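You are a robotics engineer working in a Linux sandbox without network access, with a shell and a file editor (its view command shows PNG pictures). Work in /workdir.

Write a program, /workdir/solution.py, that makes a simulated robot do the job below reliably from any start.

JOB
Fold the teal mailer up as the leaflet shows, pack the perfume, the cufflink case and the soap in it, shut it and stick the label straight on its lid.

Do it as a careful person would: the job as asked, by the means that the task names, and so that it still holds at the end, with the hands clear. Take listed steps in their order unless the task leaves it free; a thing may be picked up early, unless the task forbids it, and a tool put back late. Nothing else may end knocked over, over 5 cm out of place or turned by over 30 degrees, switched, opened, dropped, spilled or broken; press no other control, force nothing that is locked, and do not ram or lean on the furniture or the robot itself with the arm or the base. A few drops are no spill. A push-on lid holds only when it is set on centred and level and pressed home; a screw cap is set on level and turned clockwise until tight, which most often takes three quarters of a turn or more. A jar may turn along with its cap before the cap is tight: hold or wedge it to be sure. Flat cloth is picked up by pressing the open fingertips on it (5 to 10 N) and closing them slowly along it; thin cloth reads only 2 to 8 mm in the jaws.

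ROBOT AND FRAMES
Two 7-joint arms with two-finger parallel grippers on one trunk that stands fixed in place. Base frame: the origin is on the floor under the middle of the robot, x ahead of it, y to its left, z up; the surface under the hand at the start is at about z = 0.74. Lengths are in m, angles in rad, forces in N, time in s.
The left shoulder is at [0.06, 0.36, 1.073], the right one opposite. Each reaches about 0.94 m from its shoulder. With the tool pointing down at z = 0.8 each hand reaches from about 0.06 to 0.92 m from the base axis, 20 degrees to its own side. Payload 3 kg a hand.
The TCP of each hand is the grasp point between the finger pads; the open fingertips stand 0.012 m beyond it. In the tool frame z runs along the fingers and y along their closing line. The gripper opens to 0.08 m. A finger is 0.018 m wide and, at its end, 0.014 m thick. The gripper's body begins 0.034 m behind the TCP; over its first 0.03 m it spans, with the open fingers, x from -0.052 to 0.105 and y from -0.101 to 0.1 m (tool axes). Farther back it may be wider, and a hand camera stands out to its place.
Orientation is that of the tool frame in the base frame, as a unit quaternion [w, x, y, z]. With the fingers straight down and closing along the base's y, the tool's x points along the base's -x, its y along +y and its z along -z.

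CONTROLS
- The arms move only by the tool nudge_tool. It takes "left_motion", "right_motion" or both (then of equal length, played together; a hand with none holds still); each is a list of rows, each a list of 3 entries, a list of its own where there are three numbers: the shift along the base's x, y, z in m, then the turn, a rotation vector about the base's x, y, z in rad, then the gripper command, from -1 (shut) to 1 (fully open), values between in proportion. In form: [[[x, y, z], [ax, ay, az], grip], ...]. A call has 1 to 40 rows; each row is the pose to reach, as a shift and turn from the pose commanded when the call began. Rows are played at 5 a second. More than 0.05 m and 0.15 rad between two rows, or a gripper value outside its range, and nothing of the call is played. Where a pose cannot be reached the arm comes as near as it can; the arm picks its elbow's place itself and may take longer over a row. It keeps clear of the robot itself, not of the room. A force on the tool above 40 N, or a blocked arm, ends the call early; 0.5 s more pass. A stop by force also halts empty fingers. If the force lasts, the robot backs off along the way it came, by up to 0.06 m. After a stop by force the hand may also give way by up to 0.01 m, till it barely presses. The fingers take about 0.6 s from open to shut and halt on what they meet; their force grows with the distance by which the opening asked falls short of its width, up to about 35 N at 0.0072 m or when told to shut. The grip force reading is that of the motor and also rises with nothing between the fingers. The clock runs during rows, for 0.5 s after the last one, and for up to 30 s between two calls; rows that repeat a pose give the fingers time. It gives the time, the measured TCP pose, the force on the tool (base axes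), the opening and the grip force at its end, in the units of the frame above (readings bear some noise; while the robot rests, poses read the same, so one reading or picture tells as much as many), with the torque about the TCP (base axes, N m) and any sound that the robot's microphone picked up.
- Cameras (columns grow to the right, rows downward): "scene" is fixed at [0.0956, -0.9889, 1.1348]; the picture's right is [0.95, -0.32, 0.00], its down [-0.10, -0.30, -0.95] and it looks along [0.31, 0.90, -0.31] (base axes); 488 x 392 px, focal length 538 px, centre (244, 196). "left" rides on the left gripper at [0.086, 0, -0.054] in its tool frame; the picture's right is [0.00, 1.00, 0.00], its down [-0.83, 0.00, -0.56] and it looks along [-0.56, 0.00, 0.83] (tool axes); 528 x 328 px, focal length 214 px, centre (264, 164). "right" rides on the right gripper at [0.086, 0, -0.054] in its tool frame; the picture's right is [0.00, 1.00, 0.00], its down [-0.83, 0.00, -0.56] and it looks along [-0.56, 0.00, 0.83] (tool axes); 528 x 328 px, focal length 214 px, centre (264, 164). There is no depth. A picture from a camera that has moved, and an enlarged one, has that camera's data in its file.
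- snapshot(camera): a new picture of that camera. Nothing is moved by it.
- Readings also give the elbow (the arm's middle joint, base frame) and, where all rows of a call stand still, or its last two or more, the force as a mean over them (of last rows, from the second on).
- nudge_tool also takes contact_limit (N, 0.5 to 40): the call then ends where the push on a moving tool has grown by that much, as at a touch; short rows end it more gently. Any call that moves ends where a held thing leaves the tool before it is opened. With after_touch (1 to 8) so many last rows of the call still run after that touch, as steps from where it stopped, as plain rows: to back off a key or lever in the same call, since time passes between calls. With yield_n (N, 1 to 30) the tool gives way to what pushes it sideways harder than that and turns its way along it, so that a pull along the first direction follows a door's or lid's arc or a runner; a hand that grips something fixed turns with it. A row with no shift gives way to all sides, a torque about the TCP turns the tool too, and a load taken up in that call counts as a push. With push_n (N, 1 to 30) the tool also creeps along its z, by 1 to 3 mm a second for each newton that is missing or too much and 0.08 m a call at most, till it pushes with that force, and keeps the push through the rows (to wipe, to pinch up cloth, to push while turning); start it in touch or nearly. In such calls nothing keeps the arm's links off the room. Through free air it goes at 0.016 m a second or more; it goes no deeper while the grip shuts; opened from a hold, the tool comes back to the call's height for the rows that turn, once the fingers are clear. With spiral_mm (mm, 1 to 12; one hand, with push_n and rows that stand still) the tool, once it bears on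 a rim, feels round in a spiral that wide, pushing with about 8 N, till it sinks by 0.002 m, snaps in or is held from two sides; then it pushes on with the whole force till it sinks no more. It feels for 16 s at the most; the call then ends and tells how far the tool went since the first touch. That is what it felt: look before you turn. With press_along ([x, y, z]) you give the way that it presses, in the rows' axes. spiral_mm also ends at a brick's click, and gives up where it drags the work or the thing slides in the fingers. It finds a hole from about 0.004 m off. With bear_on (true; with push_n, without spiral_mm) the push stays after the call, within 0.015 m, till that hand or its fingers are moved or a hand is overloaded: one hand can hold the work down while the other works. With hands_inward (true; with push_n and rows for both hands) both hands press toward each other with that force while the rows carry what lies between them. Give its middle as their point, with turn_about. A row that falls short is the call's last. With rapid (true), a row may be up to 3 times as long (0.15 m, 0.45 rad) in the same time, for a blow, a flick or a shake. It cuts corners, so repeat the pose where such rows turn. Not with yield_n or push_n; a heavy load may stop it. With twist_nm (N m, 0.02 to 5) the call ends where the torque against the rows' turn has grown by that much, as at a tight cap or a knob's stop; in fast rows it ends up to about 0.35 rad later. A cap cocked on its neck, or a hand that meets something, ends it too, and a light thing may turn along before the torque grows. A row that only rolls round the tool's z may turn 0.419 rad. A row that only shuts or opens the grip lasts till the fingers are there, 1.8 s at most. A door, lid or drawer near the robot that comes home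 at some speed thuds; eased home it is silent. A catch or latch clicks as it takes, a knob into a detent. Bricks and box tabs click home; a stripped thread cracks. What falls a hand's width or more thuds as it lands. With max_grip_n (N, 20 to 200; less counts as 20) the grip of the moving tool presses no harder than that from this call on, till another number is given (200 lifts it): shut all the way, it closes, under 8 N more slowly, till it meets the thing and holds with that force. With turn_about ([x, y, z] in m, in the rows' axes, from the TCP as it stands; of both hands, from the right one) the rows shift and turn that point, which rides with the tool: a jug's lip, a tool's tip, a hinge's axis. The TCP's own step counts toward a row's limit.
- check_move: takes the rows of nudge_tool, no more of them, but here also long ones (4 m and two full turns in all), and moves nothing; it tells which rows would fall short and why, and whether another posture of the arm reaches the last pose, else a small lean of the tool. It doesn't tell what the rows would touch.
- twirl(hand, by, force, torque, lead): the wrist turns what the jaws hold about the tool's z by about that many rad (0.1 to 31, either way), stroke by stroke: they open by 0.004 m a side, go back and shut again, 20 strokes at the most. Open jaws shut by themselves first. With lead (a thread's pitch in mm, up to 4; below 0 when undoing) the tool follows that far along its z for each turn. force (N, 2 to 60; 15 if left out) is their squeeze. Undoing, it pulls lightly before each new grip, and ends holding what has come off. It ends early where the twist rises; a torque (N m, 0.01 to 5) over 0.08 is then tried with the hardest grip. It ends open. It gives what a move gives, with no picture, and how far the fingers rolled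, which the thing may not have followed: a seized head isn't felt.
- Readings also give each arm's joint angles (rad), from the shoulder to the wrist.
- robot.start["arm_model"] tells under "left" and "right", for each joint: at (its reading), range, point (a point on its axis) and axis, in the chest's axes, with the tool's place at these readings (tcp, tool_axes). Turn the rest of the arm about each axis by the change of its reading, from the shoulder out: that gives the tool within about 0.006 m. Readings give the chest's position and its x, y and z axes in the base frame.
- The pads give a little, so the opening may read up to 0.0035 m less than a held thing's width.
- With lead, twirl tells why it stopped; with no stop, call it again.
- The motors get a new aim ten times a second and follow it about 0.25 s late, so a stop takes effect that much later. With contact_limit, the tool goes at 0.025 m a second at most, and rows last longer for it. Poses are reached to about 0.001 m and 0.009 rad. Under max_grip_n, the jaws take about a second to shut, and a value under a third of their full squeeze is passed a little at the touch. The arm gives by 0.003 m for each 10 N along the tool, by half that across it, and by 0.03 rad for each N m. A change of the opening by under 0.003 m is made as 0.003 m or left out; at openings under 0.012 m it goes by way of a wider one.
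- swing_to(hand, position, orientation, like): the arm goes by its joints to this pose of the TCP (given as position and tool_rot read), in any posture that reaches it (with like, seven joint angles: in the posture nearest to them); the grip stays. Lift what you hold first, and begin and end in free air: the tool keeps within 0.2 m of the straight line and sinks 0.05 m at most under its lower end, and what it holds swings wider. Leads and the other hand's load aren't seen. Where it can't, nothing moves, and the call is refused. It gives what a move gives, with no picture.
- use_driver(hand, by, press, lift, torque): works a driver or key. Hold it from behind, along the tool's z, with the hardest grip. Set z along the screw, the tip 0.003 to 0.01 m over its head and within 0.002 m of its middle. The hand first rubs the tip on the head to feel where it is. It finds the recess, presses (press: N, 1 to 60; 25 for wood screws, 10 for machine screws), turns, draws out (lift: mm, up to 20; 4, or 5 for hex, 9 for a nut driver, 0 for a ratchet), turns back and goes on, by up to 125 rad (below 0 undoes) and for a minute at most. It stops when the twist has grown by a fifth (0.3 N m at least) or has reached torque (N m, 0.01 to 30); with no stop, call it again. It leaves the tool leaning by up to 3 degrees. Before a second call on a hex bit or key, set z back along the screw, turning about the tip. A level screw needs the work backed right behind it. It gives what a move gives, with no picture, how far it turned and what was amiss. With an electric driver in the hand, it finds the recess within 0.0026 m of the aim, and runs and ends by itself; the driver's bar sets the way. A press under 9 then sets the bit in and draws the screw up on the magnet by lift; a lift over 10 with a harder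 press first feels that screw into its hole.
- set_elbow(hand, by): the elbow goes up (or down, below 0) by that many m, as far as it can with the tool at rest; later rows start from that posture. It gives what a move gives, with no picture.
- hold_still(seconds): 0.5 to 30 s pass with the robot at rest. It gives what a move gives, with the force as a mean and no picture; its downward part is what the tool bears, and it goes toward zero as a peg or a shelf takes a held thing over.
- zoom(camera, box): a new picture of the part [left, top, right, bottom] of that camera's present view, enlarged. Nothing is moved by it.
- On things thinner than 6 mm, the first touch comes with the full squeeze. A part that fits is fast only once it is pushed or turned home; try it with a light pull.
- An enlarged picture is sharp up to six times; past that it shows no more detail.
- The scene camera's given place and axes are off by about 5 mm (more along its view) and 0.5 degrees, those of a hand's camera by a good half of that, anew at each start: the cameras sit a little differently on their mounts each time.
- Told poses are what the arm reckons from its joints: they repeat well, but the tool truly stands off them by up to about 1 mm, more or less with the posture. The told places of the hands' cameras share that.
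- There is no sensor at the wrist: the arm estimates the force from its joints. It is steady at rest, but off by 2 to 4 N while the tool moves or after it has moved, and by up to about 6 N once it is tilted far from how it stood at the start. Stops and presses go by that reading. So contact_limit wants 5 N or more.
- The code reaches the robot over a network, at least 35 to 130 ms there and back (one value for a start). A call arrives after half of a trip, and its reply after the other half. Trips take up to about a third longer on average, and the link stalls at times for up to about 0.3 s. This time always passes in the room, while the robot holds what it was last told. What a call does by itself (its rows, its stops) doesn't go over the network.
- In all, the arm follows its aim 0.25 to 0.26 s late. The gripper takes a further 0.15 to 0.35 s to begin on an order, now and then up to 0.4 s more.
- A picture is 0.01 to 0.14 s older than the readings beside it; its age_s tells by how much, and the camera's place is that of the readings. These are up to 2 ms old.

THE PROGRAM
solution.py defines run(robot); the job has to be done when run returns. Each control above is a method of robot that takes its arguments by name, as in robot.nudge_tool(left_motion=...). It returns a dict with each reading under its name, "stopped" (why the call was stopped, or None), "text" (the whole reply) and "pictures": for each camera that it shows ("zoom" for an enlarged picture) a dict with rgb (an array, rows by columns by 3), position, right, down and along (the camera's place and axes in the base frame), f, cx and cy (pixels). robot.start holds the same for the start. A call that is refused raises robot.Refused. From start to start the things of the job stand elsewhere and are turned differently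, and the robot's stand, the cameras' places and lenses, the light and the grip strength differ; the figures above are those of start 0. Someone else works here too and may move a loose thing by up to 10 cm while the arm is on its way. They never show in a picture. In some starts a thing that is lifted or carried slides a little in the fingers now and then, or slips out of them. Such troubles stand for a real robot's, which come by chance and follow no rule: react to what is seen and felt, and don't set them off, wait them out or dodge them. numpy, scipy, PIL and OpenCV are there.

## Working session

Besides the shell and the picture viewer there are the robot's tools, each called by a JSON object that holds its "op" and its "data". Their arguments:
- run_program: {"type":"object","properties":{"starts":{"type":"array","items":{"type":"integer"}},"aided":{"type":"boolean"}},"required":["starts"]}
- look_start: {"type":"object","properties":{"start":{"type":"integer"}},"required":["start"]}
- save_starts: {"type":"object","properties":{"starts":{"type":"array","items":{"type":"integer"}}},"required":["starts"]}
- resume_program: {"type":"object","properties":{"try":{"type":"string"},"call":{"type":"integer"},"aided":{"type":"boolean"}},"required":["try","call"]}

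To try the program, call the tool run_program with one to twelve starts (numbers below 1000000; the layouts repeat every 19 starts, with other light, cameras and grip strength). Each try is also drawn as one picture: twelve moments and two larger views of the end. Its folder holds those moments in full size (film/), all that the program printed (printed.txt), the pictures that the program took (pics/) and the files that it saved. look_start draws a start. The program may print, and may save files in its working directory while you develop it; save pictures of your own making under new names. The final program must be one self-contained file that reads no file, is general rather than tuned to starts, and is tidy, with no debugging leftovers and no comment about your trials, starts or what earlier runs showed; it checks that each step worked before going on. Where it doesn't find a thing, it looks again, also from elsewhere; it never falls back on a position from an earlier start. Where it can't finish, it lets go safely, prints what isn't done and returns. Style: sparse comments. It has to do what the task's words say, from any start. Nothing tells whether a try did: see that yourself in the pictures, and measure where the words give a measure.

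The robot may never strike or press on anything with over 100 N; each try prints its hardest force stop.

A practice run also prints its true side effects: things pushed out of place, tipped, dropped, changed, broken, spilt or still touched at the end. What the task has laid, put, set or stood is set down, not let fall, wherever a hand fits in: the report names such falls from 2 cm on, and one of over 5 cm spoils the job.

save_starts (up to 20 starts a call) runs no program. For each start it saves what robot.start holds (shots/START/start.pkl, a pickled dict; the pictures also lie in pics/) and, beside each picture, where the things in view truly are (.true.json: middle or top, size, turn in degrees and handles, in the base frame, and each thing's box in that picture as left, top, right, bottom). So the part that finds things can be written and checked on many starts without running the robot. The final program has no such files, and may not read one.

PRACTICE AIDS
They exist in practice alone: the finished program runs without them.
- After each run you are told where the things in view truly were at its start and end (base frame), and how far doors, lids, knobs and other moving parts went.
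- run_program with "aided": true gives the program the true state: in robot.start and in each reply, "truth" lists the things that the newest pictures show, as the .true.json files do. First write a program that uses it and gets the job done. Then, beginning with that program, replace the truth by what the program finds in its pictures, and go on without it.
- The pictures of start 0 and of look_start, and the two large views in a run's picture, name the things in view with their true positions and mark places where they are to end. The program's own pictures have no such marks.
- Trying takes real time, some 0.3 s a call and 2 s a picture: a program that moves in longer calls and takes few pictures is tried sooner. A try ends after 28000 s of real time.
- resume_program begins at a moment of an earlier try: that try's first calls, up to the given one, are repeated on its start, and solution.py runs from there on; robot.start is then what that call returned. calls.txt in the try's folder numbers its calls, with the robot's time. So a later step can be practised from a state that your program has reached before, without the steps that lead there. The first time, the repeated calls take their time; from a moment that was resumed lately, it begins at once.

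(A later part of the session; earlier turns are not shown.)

{"op": "resume_program", "data": {"try": "085_start139", "call": 148}}

```text
start 139: the program ran to its end; ended at 624 s after 100 calls; force stops 0; side effects: none; picture: runs/094_start139/film.png
truly, at the start (base frame, m): teal mailer middle [0.433, -0.085, 0.741], turned -94.0 degrees; perfume middle [0.56, 0.192, 0.751], turned -163.0 degrees; teal mailer inside top [0.437, -0.085, 0.743], turned -94.0 degrees; cufflink case middle [0.374, 0.243, 0.75], turned 105.0 degrees; soap middle [0.468, 0.248, 0.749], turned 98.0 degrees; label middle [0.567, -0.399, 0.815], turned -77.0 degrees; teal mailer right lid wing middle [0.604, -0.198, 0.741], turned to 0.0 degrees (shut 90.0, open 0.0); teal mailer right back ear middle [0.513, -0.204, 0.741], turned to 0.0 degrees (shut 90.0, open 0.0); teal mailer left inner wall middle [0.446, 0.104, 0.741], turned to 0.0 degrees (shut 90.0, open 0.0); teal mailer left wall top middle [0.443, 0.071, 0.741], turned to 0.0 degrees (shut 90.0, open 0.0); label feeder middle [0.606, -0.389, 0.777], turned -77.0 degrees; teal mailer lid middle [0.61, -0.096, 0.741], turned to -0.0 degrees (shut 90.0, open 0.0); teal mailer back wall middle [0.522, -0.091, 0.741], turned to -0.0 degrees (shut 90.0, open 0.0); teal mailer left back ear middle [0.528, 0.023, 0.741], turned to 0.0 degrees (shut 90.0, open 0.0); teal mailer left outer wall middle [0.441, 0.037, 0.741], turned to -0.0 degrees (shut 90.0, open 0.0); leaflet middle [0.808, 0.16, 0.873], turned -77.0 degrees
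truly, at the end (base frame, m): teal mailer middle [0.435, -0.019, 0.742], turned -97.0 degrees; perfume middle [0.609, 0.407, 0.751], turned -180.0 degrees; teal mailer inside top [0.439, -0.02, 0.743], turned -97.0 degrees; soap middle [0.429, 0.346, 0.749], turned 90.0 degrees; label middle [0.567, -0.399, 0.815], turned -77.0 degrees; teal mailer left inner wall middle [0.457, 0.168, 0.742], turned to -0.0 degrees (shut 90.0, open 0.0); teal mailer right outer wall middle [0.421, -0.14, 0.742], turned to -0.0 degrees (shut 90.0, open 0.0); teal mailer back wall middle [0.524, -0.03, 0.742], turned to -0.0 degrees (shut 90.0, open 0.0); teal mailer right back ear middle [0.51, -0.142, 0.742], turned to 0.1 degrees (shut 90.0, open 0.0); teal mailer left wall top middle [0.453, 0.135, 0.742], turned to 0.0 degrees (shut 90.0, open 0.0); teal mailer right wall top middle [0.418, -0.174, 0.742], turned to -0.0 degrees (shut 90.0, open 0.0); teal mailer front wall middle [0.347, -0.009, 0.742], turned to -0.0 degrees (shut 90.0, open 0.0); teal mailer right front ear middle [0.335, -0.122, 0.742], turned to 0.0 degrees (shut 90.0, open 0.0); teal mailer left outer wall middle [0.449, 0.101, 0.742], turned to 0.0 degrees (shut 90.0, open 0.0); teal mailer left back ear middle [0.536, 0.083, 0.742], turned to 0.0 degrees (shut 90.0, open 0.0); teal mailer right inner wall middle [0.414, -0.207, 0.741], turned to 0.1 degrees (shut 90.0, open 0.0)
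truly, parts that move: teal mailer right lid wing turns from 90 (shut) to 0 (open) degrees: 0 at the start, 0 to 0 on the way, 0 at the end; teal mailer right back ear turns from 90 (shut) to 0 (open) degrees: 0 at the start, 0 to 0.1 on the way, 0.1 at the end; teal mailer left inner wall turns from 90 (shut) to 0 (open) degrees: 0 at the start, 0 to 0 on the way, -0 at the end; teal mailer left wall top turns from 90 (shut) to 0 (open) degrees: 0 at the start, 0 to 0 on the way, 0 at the end; teal mailer lid turns from 90 (shut) to 0 (open) degrees: -0 at the start, -0 to -0 on the way, 0 at the end; teal mailer back wall turns from 90 (shut) to 0 (open) degrees: -0 at the start, -0 to -0 on the way, -0 at the end; teal mailer left back ear turns from 90 (shut) to 0 (open) degrees: 0 at the start, 0 to 0 on the way, 0 at the end; teal mailer left outer wall turns from 90 (shut) to 0 (open) degrees: -0 at the start, -0 to -0 on the way, 0 at the end
```

```bash
cd /workdir && cp dev/final_v2.py solution.py; head -3 runs/094*/x.txt; cat runs/094*/x.txt | awk '{k=$1" "$2; n[k]++; if($1=="ok"){a[k]+=$3;b[k]+=$4}} END{for(k in n) print k,n[k],a[k]/n[k],b[k]/n[k]}' | sort; grep -n "STOP\|setup" runs/094*/x.txt | head -20
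```

```text
[504.2 232.  752.4]
ok old 5.3 0.0
ok new 4.7 -0.2
[504.2 232. 1 0 0
ok new 50 4.36 -0.012
ok old 50 4.342 0.012
```

```bash
cd /workdir && cmp solution.py dev/final_v2.py && echo same && wc -l solution.py
```

```text
same
1724 solution.py
```

{"op": "run_program", "data": {"starts": [148,149,150,151,152,153,154,155,156,157,158,159], "aided": false}}

```text
start 148: the program ran to its end; ended at 584 s after 280 calls; force stops 5, the hardest at 49 N; side effects: none; picture: runs/095_start148/film.png
truly, at the start (base frame, m): teal mailer middle [0.372, -0.081, 0.741], turned -110.0 degrees; perfume middle [0.607, 0.147, 0.751], turned -85.0 degrees; teal mailer inside top [0.376, -0.082, 0.743], turned -110.0 degrees; cufflink case middle [0.476, 0.359, 0.75], turned -166.0 degrees; soap middle [0.422, 0.212, 0.749], turned 13.0 degrees; label middle [0.619, -0.403, 0.815], turned -89.0 degrees; teal mailer right lid wing middle [0.505, -0.238, 0.741], turned to 0.0 degrees (shut 90.0, open 0.0); teal mailer tuck flap middle [0.618, -0.17, 0.741], turned to -0.0 degrees (shut 90.0, open 0.0); teal mailer lid middle [0.539, -0.141, 0.741], turned to -0.0 degrees (shut 90.0, open 0.0); label feeder middle [0.66, -0.402, 0.777], turned -89.0 degrees; teal mailer right back ear middle [0.416, -0.218, 0.741], turned to 0.0 degrees (shut 90.0, open 0.0); teal mailer left inner wall middle [0.436, 0.097, 0.741], turned to 0.0 degrees (shut 90.0, open 0.0); teal mailer back wall middle [0.456, -0.111, 0.741], turned to -0.0 degrees (shut 90.0, open 0.0); teal mailer left wall top middle [0.425, 0.065, 0.741], turned to 0.0 degrees (shut 90.0, open 0.0); teal mailer left outer wall middle [0.413, 0.033, 0.741], turned to -0.0 degrees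 (shut 90.0, open 0.0); teal mailer left lid wing middle [0.574, -0.046, 0.741], turned to 0.0 degrees (shut 90.0, open 0.0)
truly, at the end (base frame, m): teal mailer middle [0.5, -0.017, 0.741], turned -96.0 degrees; perfume middle [0.688, 0.37, 0.751], turned 0.0 degrees; teal mailer inside top [0.504, -0.017, 0.743], turned -96.0 degrees; cufflink case middle [0.476, 0.359, 0.75], turned -166.0 degrees; soap middle [0.589, 0.35, 0.749], turned -90.0 degrees; label middle [0.619, -0.403, 0.815], turned -89.0 degrees; teal mailer right lid wing middle [0.564, -0.126, 0.86], turned to 0.0 degrees (shut 90.0, open 0.0); teal mailer left inner wall middle [0.51, 0.086, 0.809], turned to 70.1 degrees (shut 90.0, open 0.0); teal mailer left lid wing middle [0.582, 0.077, 0.86], turned to 4.9 degrees (shut 90.0, open 0.0); teal mailer left wall top middle [0.513, 0.113, 0.792], turned to 32.2 degrees (shut 90.0, open 0.0); teal mailer tuck flap middle [0.583, -0.025, 0.943], turned to 1.0 degrees (shut 90.0, open 0.0); teal mailer right front ear middle [0.422, -0.123, 0.77], turned to -11.3 degrees (shut 90.0, open 0.0); teal mailer left front ear middle [0.473, 0.077, 0.773], turned to 82.4 degrees (shut 90.0, open 0.0); teal mailer left outer wall middle [0.511, 0.093, 0.765], turned to 50.6 degrees (shut 90.0, open 0.0); teal mailer right back ear middle [0.554, -0.136, 0.77], turned to -5.6 degrees (shut 90.0, open 0.0); teal mailer lid middle [0.574, -0.024, 0.859], turned to 1.4 degrees (shut 90.0, open 0.0)
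truly, parts that move: teal mailer right lid wing turns from 90 (shut) to 0 (open) degrees: 0 at the start, 0 to 0 on the way, 0 at the end; teal mailer tuck flap turns from 90 (shut) to 0 (open) degrees: -0 at the start, -0 to 7.7 on the way, 1 at the end; teal mailer lid turns from 90 (shut) to 0 (open) degrees: -0 at the start, -1 to 1.8 on the way, 1.4 at the end; teal mailer right back ear turns from 90 (shut) to 0 (open) degrees: 0 at the start, -18.6 to 0 on the way, -5.6 at the end; teal mailer left inner wall turns from 90 (shut) to 0 (open) degrees: 0 at the start, 0 to 123.6 on the way, 70.1 at the end; teal mailer back wall turns from 90 (shut) to 0 (open) degrees: -0 at the start, -0 to 144.5 on the way, 81.8 at the end; teal mailer left wall top turns from 90 (shut) to 0 (open) degrees: 0 at the start, 0 to 60.6 on the way, 32.2 at the end; teal mailer left outer wall turns from 90 (shut) to 0 (open) degrees: -0 at the start, -0 to 90.5 on the way, 50.6 at the end
Not done: fold the mailer, pack it, shut it, label it (the mailer's left outer would not fold).

start 149: the program ran to its end; ended at 1013 s after 490 calls; force stops 1, the hardest at 40 N; side effects: none; picture: runs/095_start149/film.png
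truly, at the start (base frame, m): teal mailer middle [0.472, -0.152, 0.741], turned 128.0 degrees; perfume middle [0.422, 0.263, 0.751], turned -171.0 degrees; teal mailer inside top [0.469, -0.154, 0.743], turned 128.0 degrees; cufflink case middle [0.503, 0.171, 0.75], turned -146.0 degrees; soap middle [0.33, 0.169, 0.749], turned 2.0 degrees; label middle [0.401, -0.466, 0.815], turned -124.0 degrees; teal mailer left outer wall middle [0.547, -0.247, 0.741], turned to -0.0 degrees (shut 90.0, open 0.0); teal mailer left wall top middle [0.568, -0.274, 0.741], turned to 0.0 degrees (shut 90.0, open 0.0); teal mailer left inner wall middle [0.588, -0.3, 0.741], turned to 0.0 degrees (shut 90.0, open 0.0); teal mailer left back ear middle [0.473, -0.295, 0.741], turned to 0.0 degrees (shut 90.0, open 0.0); teal mailer left front ear middle [0.611, -0.187, 0.741], turned to -0.0 degrees (shut 90.0, open 0.0); teal mailer back wall middle [0.401, -0.207, 0.741], turned to -0.0 degrees (shut 90.0, open 0.0); teal mailer front wall middle [0.542, -0.097, 0.741], turned to 0.0 degrees (shut 90.0, open 0.0); leaflet middle [0.789, 0.122, 0.873], turned -88.0 degrees; teal mailer left lid wing middle [0.394, -0.342, 0.741], turned to 0.0 degrees (shut 90.0, open 0.0); teal mailer lid middle [0.332, -0.261, 0.741], turned to -0.0 degrees (shut 90.0, open 0.0)
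truly, at the end (base frame, m): label middle [0.503, -0.023, 0.802], turned -87.0 degrees; teal mailer left wall top middle [0.492, 0.096, 0.803], turned to 77.6 degrees (shut 90.0, open 0.0); teal mailer right wall top middle [0.502, -0.079, 0.803], turned to 79.1 degrees (shut 90.0, open 0.0); teal mailer left outer wall middle [0.492, 0.1, 0.772], turned to 89.7 degrees (shut 90.0, open 0.0); teal mailer right outer wall middle [0.502, -0.082, 0.772], turned to 89.6 degrees (shut 90.0, open 0.0); teal mailer right lid wing middle [0.502, -0.071, 0.778], turned to 90.1 degrees (shut 90.0, open 0.0); teal mailer left inner wall middle [0.493, 0.093, 0.774], turned to 101.5 degrees (shut 90.0, open 0.0); teal mailer right inner wall middle [0.502, -0.075, 0.774], turned to 100.1 degrees (shut 90.0, open 0.0); teal mailer lid middle [0.498, 0.009, 0.8], turned to 91.5 degrees (shut 90.0, open 0.0); teal mailer front wall middle [0.438, 0.006, 0.772], turned to 89.5 degrees (shut 90.0, open 0.0); teal mailer back wall middle [0.556, 0.012, 0.772], turned to 90.8 degrees (shut 90.0, open 0.0); leaflet middle [0.789, 0.122, 0.873], turned -88.0 degrees; label feeder middle [0.435, -0.488, 0.777], turned -125.0 degrees
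truly, parts that move: teal mailer left outer wall turns from 90 (shut) to 0 (open) degrees: -0 at the start, -0 to 90.4 on the way, 89.7 at the end; teal mailer left wall top turns from 90 (shut) to 0 (open) degrees: 0 at the start, 0 to 79.6 on the way, 77.6 at the end; teal mailer left inner wall turns from 90 (shut) to 0 (open) degrees: 0 at the start, 0 to 126.4 on the way, 101.5 at the end; teal mailer left back ear turns from 90 (shut) to 0 (open) degrees: 0 at the start, -19.1 to 91.7 on the way, 89.5 at the end; teal mailer left front ear turns from 90 (shut) to 0 (open) degrees: -0 at the start, -12.6 to 90.4 on the way, 89.5 at the end; teal mailer back wall turns from 90 (shut) to 0 (open) degrees: -0 at the start, -0 to 144.7 on the way, 90.8 at the end; teal mailer front wall turns from 90 (shut) to 0 (open) degrees: 0 at the start, 0 to 140.9 on the way, 89.5 at the end; teal mailer left lid wing turns from 90 (shut) to 0 (open) degrees: 0 at the start, -13.7 to 161.7 on the way, 92.2 at the end

start 150: the program ran to its end; ended at 968 s after 473 calls; force stops 0; side effects: none; picture: runs/095_start150/film.png
truly, at the start (base frame, m): teal mailer middle [0.374, -0.132, 0.741], turned -91.0 degrees; perfume middle [0.437, 0.256, 0.751], turned -125.0 degrees; teal mailer inside top [0.378, -0.132, 0.743], turned -91.0 degrees; cufflink case middle [0.491, 0.057, 0.75], turned -160.0 degrees; soap middle [0.342, 0.14, 0.749], turned 169.0 degrees; label middle [0.558, -0.414, 0.815], turned -62.0 degrees; leaflet middle [0.759, 0.108, 0.873], turned -82.0 degrees; label feeder middle [0.595, -0.394, 0.777], turned -62.0 degrees; teal mailer right back ear middle [0.46, -0.247, 0.741], turned to 0.0 degrees (shut 90.0, open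 0.0); teal mailer right lid wing middle [0.551, -0.237, 0.741], turned to 0.0 degrees (shut 90.0, open 0.0); teal mailer right wall top middle [0.372, -0.288, 0.741], turned to 0.0 degrees (shut 90.0, open 0.0); teal mailer right inner wall middle [0.371, -0.321, 0.741], turned to 0.0 degrees (shut 90.0, open 0.0); teal mailer right outer wall middle [0.372, -0.254, 0.741], turned to -0.0 degrees (shut 90.0, open 0.0); teal mailer lid middle [0.551, -0.135, 0.741], turned to -0.0 degrees (shut 90.0, open 0.0); teal mailer back wall middle [0.464, -0.134, 0.741], turned to -0.0 degrees (shut 90.0, open 0.0); teal mailer tuck flap middle [0.635, -0.136, 0.741], turned to -0.0 degrees (shut 90.0, open 0.0)
truly, at the end (base frame, m): label middle [0.457, 0.087, 0.802], turned -87.0 degrees; teal mailer left wall top middle [0.45, 0.208, 0.803], turned to 77.4 degrees (shut 90.0, open 0.0); teal mailer right wall top middle [0.457, 0.033, 0.803], turned to 78.1 degrees (shut 90.0, open 0.0); teal mailer left outer wall middle [0.45, 0.212, 0.772], turned to 89.7 degrees (shut 90.0, open 0.0); teal mailer right outer wall middle [0.457, 0.03, 0.772], turned to 89.7 degrees (shut 90.0, open 0.0); teal mailer right lid wing middle [0.457, 0.042, 0.778], turned to 90.8 degrees (shut 90.0, open 0.0); teal mailer left inner wall middle [0.45, 0.205, 0.774], turned to 101.8 degrees (shut 90.0, open 0.0); teal mailer right inner wall middle [0.457, 0.037, 0.774], turned to 101.1 degrees (shut 90.0, open 0.0); teal mailer lid middle [0.454, 0.121, 0.8], turned to 91.5 degrees (shut 90.0, open 0.0); teal mailer front wall middle [0.394, 0.119, 0.772], turned to 89.6 degrees (shut 90.0, open 0.0); teal mailer tuck flap middle [0.397, 0.119, 0.771], turned to 88.0 degrees (shut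 90.0, open 0.0); teal mailer back wall middle [0.512, 0.123, 0.772], turned to 90.8 degrees (shut 90.0, open 0.0); leaflet middle [0.759, 0.108, 0.873], turned -82.0 degrees; label feeder middle [0.595, -0.394, 0.777], turned -62.0 degrees
truly, parts that move: teal mailer right back ear turns from 90 (shut) to 0 (open) degrees: 0 at the start, -18.1 to 90.1 on the way, 89.5 at the end; teal mailer right lid wing turns from 90 (shut) to 0 (open) degrees: 0 at the start, 0 to 160.8 on the way, 90.8 at the end; teal mailer right wall top turns from 90 (shut) to 0 (open) degrees: 0 at the start, -0.1 to 79.8 on the way, 78.1 at the end; teal mailer right inner wall turns from 90 (shut) to 0 (open) degrees: 0 at the start, 0 to 126.9 on the way, 101.1 at the end; teal mailer right outer wall turns from 90 (shut) to 0 (open) degrees: -0 at the start, -0 to 90.6 on the way, 89.7 at the end; teal mailer lid turns from 90 (shut) to 0 (open) degrees: -0 at the start, -2.7 to 91.5 on the way, 91.5 at the end; teal mailer back wall turns from 90 (shut) to 0 (open) degrees: -0 at the start, -0 to 144.3 on the way, 90.8 at the end; teal mailer tuck flap turns from 90 (shut) to 0 (open) degrees: -0 at the start, -0 to 106 on the way, 88 at the end

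start 151: the program ran to its end; ended at 934 s after 465 calls; force stops 2, the hardest at 40 N; side effects: none; picture: runs/095_start151/film.png
truly, at the start (base frame, m): teal mailer middle [0.349, -0.145, 0.741], turned -73.0 degrees; perfume middle [0.404, 0.208, 0.751], turned -17.0 degrees; teal mailer inside top [0.353, -0.144, 0.743], turned -73.0 degrees; cufflink case middle [0.525, 0.199, 0.75], turned -146.0 degrees; soap middle [0.571, 0.321, 0.749], turned 76.0 degrees; label middle [0.323, -0.536, 0.815], turned -86.0 degrees; teal mailer left lid wing middle [0.49, 0.005, 0.741], turned to 0.0 degrees (shut 90.0, open 0.0); leaflet middle [0.77, 0.012, 0.873], turned -82.0 degrees; teal mailer left back ear middle [0.4, -0.01, 0.741], turned to 0.0 degrees (shut 90.0, open 0.0); teal mailer tuck flap middle [0.599, -0.069, 0.741], turned to -0.0 degrees (shut 90.0, open 0.0); teal mailer lid middle [0.519, -0.093, 0.741], turned to -0.0 degrees (shut 90.0, open 0.0); teal mailer right inner wall middle [0.404, -0.325, 0.741], turned to 0.0 degrees (shut 90.0, open 0.0); teal mailer right back ear middle [0.466, -0.228, 0.741], turned to 0.0 degrees (shut 90.0, open 0.0); teal mailer right lid wing middle [0.549, -0.19, 0.741], turned to 0.0 degrees (shut 90.0, open 0.0); teal mailer right wall top middle [0.394, -0.293, 0.741], turned to 0.0 degrees (shut 90.0, open 0.0); teal mailer right outer wall middle [0.384, -0.261, 0.741], turned to -0.0 degrees (shut 90.0, open 0.0)
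truly, at the end (base frame, m): label middle [0.467, -0.047, 0.802], turned -89.0 degrees; teal mailer right wall top middle [0.463, -0.102, 0.803], turned to 78.1 degrees (shut 90.0, open 0.0); teal mailer left wall top middle [0.46, 0.074, 0.803], turned to 79.3 degrees (shut 90.0, open 0.0); teal mailer right outer wall middle [0.463, -0.105, 0.772], turned to 89.7 degrees (shut 90.0, open 0.0); teal mailer right lid wing middle [0.464, -0.093, 0.778], turned to 91.1 degrees (shut 90.0, open 0.0); teal mailer left outer wall middle [0.46, 0.077, 0.772], turned to 89.6 degrees (shut 90.0, open 0.0); teal mailer right inner wall middle [0.463, -0.098, 0.774], turned to 101.1 degrees (shut 90.0, open 0.0); teal mailer left inner wall middle [0.46, 0.07, 0.774], turned to 99.9 degrees (shut 90.0, open 0.0); teal mailer lid middle [0.462, -0.014, 0.8], turned to 91.5 degrees (shut 90.0, open 0.0); teal mailer front wall middle [0.402, -0.015, 0.772], turned to 89.6 degrees (shut 90.0, open 0.0); teal mailer tuck flap middle [0.405, -0.015, 0.771], turned to 88.0 degrees (shut 90.0, open 0.0); label feeder middle [0.364, -0.532, 0.777], turned -86.0 degrees; leaflet middle [0.77, 0.012, 0.873], turned -82.0 degrees
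truly, parts that move: teal mailer left lid wing turns from 90 (shut) to 0 (open) degrees: 0 at the start, -13.5 to 160.5 on the way, 90.6 at the end; teal mailer left back ear turns from 90 (shut) to 0 (open) degrees: 0 at the start, -18.8 to 91.7 on the way, 89.5 at the end; teal mailer tuck flap turns from 90 (shut) to 0 (open) degrees: -0 at the start, -0 to 104.9 on the way, 88 at the end; teal mailer lid turns from 90 (shut) to 0 (open) degrees: -0 at the start, -1.8 to 91.5 on the way, 91.5 at the end; teal mailer right inner wall turns from 90 (shut) to 0 (open) degrees: 0 at the start, 0 to 126.5 on the way, 101.1 at the end; teal mailer right back ear turns from 90 (shut) to 0 (open) degrees: 0 at the start, -18.8 to 91.7 on the way, 89.5 at the end; teal mailer right lid wing turns from 90 (shut) to 0 (open) degrees: 0 at the start, 0 to 160.5 on the way, 91.1 at the end; teal mailer right wall top turns from 90 (shut) to 0 (open) degrees: 0 at the start, -0.1 to 79.5 on the way, 78.1 at the end

start 152: the program ran to its end; ended at 970 s after 466 calls; force stops 0; side effects: none; picture: runs/095_start152/film.png
truly, at the start (base frame, m): teal mailer middle [0.419, -0.301, 0.741], turned 7.0 degrees; perfume middle [0.419, 0.184, 0.751], turned 131.0 degrees; teal mailer inside top [0.419, -0.297, 0.743], turned 7.0 degrees; cufflink case middle [0.527, 0.257, 0.75], turned 150.0 degrees; soap middle [0.303, 0.082, 0.749], turned 170.0 degrees; label middle [0.382, -0.506, 0.815], turned -86.0 degrees; leaflet middle [0.734, 0.062, 0.873], turned -84.0 degrees; teal mailer front wall middle [0.43, -0.39, 0.741], turned to 0.0 degrees (shut 90.0, open 0.0); label feeder middle [0.422, -0.503, 0.777], turned -86.0 degrees; teal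 mailer right front ear middle [0.542, -0.376, 0.741], turned to -0.0 degrees (shut 90.0, open 0.0); teal mailer right outer wall middle [0.54, -0.287, 0.741], turned to -0.0 degrees (shut 90.0, open 0.0); teal mailer right lid wing middle [0.499, -0.112, 0.741], turned to 0.0 degrees (shut 90.0, open 0.0); teal mailer left front ear middle [0.317, -0.402, 0.741], turned to -0.0 degrees (shut 90.0, open 0.0); teal mailer back wall middle [0.408, -0.212, 0.741], turned to -0.0 degrees (shut 90.0, open 0.0); teal mailer left outer wall middle [0.298, -0.316, 0.741], turned to -0.0 degrees (shut 90.0, open 0.0); teal mailer right wall top middle [0.573, -0.283, 0.741], turned to 0.0 degrees (shut 90.0, open 0.0)
truly, at the end (base frame, m): label middle [0.435, -0.03, 0.802], turned -87.0 degrees; teal mailer right wall top middle [0.435, -0.085, 0.803], turned to 79.5 degrees (shut 90.0, open 0.0); teal mailer left wall top middle [0.426, 0.09, 0.803], turned to 77.7 degrees (shut 90.0, open 0.0); teal mailer right outer wall middle [0.435, -0.088, 0.772], turned to 89.6 degrees (shut 90.0, open 0.0); teal mailer right lid wing middle [0.435, -0.076, 0.778], turned to 91.3 degrees (shut 90.0, open 0.0); teal mailer right inner wall middle [0.435, -0.081, 0.774], turned to 99.7 degrees (shut 90.0, open 0.0); teal mailer left outer wall middle [0.426, 0.093, 0.772], turned to 89.7 degrees (shut 90.0, open 0.0); teal mailer left inner wall middle [0.426, 0.086, 0.774], turned to 101.4 degrees (shut 90.0, open 0.0); teal mailer lid middle [0.431, 0.003, 0.8], turned to 91.5 degrees (shut 90.0, open 0.0); teal mailer front wall middle [0.371, 0.0, 0.772], turned to 89.6 degrees (shut 90.0, open 0.0); teal mailer back wall middle [0.489, 0.005, 0.772], turned to 90.8 degrees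 (shut 90.0, open 0.0); leaflet middle [0.734, 0.062, 0.873], turned -84.0 degrees; label feeder middle [0.423, -0.503, 0.777], turned -86.0 degrees
truly, parts that move: teal mailer front wall turns from 90 (shut) to 0 (open) degrees: 0 at the start, 0 to 144.5 on the way, 89.6 at the end; teal mailer right front ear turns from 90 (shut) to 0 (open) degrees: -0 at the start, -22.5 to 95.7 on the way, 89.5 at the end; teal mailer right outer wall turns from 90 (shut) to 0 (open) degrees: -0 at the start, -0 to 90.5 on the way, 89.6 at the end; teal mailer right lid wing turns from 90 (shut) to 0 (open) degrees: 0 at the start, -0.5 to 161.3 on the way, 91.3 at the end; teal mailer left front ear turns from 90 (shut) to 0 (open) degrees: -0 at the start, -22.5 to 90.8 on the way, 89.5 at the end; teal mailer back wall turns from 90 (shut) to 0 (open) degrees: -0 at the start, -0 to 144.8 on the way, 90.8 at the end; teal mailer left outer wall turns from 90 (shut) to 0 (open) degrees: -0 at the start, -0 to 90.5 on the way, 89.7 at the end; teal mailer right wall top turns from 90 (shut) to 0 (open) degrees: 0 at the start, -0.2 to 80.9 on the way, 79.5 at the end

start 153: the program ran to its end; ended at 847 s after 418 calls; force stops 0; side effects: none; picture: runs/095_start153/film.png
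truly, at the start (base frame, m): teal mailer middle [0.399, -0.193, 0.741], turned -82.0 degrees; perfume middle [0.403, 0.169, 0.751], turned -85.0 degrees; teal mailer inside top [0.403, -0.192, 0.743], turned -82.0 degrees; cufflink case middle [0.504, 0.202, 0.75], turned -155.0 degrees; soap middle [0.653, 0.077, 0.749], turned 6.0 degrees; label middle [0.524, -0.479, 0.815], turned -85.0 degrees; teal mailer right outer wall middle [0.417, -0.313, 0.741], turned to -0.0 degrees (shut 90.0, open 0.0); teal mailer right wall top middle [0.421, -0.346, 0.741], turned to 0.0 degrees (shut 90.0, open 0.0); teal mailer right inner wall middle [0.426, -0.379, 0.741], turned to 0.0 degrees (shut 90.0, open 0.0); teal mailer right front ear middle [0.328, -0.318, 0.741], turned to -0.0 degrees (shut 90.0, open 0.0); teal mailer right back ear middle [0.503, -0.292, 0.741], turned to 0.0 degrees (shut 90.0, open 0.0); leaflet middle [0.818, 0.15, 0.873], turned -92.0 degrees; teal mailer front wall middle [0.311, -0.205, 0.741], turned to 0.0 degrees (shut 90.0, open 0.0); label feeder middle [0.565, -0.475, 0.777], turned -85.0 degrees; teal mailer back wall middle [0.488, -0.18, 0.741], turned to -0.0 degrees (shut 90.0, open 0.0); teal mailer right lid wing middle [0.59, -0.268, 0.741], turned to 0.0 degrees (shut 90.0, open 0.0)
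truly, at the end (base frame, m): label middle [0.502, 0.029, 0.802], turned -87.0 degrees; teal mailer right wall top middle [0.501, -0.025, 0.803], turned to 78.3 degrees (shut 90.0, open 0.0); teal mailer left wall top middle [0.492, 0.15, 0.803], turned to 77.5 degrees (shut 90.0, open 0.0); teal mailer right outer wall middle [0.502, -0.028, 0.772], turned to 89.7 degrees (shut 90.0, open 0.0); teal mailer left outer wall middle [0.492, 0.154, 0.772], turned to 89.7 degrees (shut 90.0, open 0.0); teal mailer right lid wing middle [0.502, -0.015, 0.778], turned to 92.6 degrees (shut 90.0, open 0.0); teal mailer right inner wall middle [0.501, -0.021, 0.774], turned to 100.9 degrees (shut 90.0, open 0.0); teal mailer left inner wall middle [0.492, 0.147, 0.774], turned to 101.7 degrees (shut 90.0, open 0.0); teal mailer lid middle [0.497, 0.063, 0.8], turned to 91.5 degrees (shut 90.0, open 0.0); teal mailer front wall middle [0.438, 0.06, 0.772], turned to 89.6 degrees (shut 90.0, open 0.0); teal mailer tuck flap middle [0.441, 0.06, 0.771], turned to 88.0 degrees (shut 90.0, open 0.0); teal mailer back wall middle [0.555, 0.066, 0.772], turned to 90.8 degrees (shut 90.0, open 0.0); leaflet middle [0.818, 0.15, 0.873], turned -92.0 degrees; label feeder middle [0.565, -0.475, 0.777], turned -85.0 degrees
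truly, parts that move: teal mailer right outer wall turns from 90 (shut) to 0 (open) degrees: -0 at the start, -0 to 90.5 on the way, 89.7 at the end; teal mailer right wall top turns from 90 (shut) to 0 (open) degrees: 0 at the start, -0.2 to 79.7 on the way, 78.3 at the end; teal mailer right inner wall turns from 90 (shut) to 0 (open) degrees: 0 at the start, 0 to 126.9 on the way, 100.9 at the end; teal mailer right front ear turns from 90 (shut) to 0 (open) degrees: -0 at the start, -29.4 to 90.2 on the way, 89.5 at the end; teal mailer right back ear turns from 90 (shut) to 0 (open) degrees: 0 at the start, -18.8 to 90.1 on the way, 89.5 at the end; teal mailer front wall turns from 90 (shut) to 0 (open) degrees: 0 at the start, 0 to 147.4 on the way, 89.6 at the end; teal mailer back wall turns from 90 (shut) to 0 (open) degrees: -0 at the start, -0 to 144.6 on the way, 90.8 at the end; teal mailer right lid wing turns from 90 (shut) to 0 (open) degrees: 0 at the start, 0 to 162.9 on the way, 92.6 at the end

start 154: the program ran to its end; ended at 1023 s after 523 calls; force stops 0; side effects: none; picture: runs/095_start154/film.png
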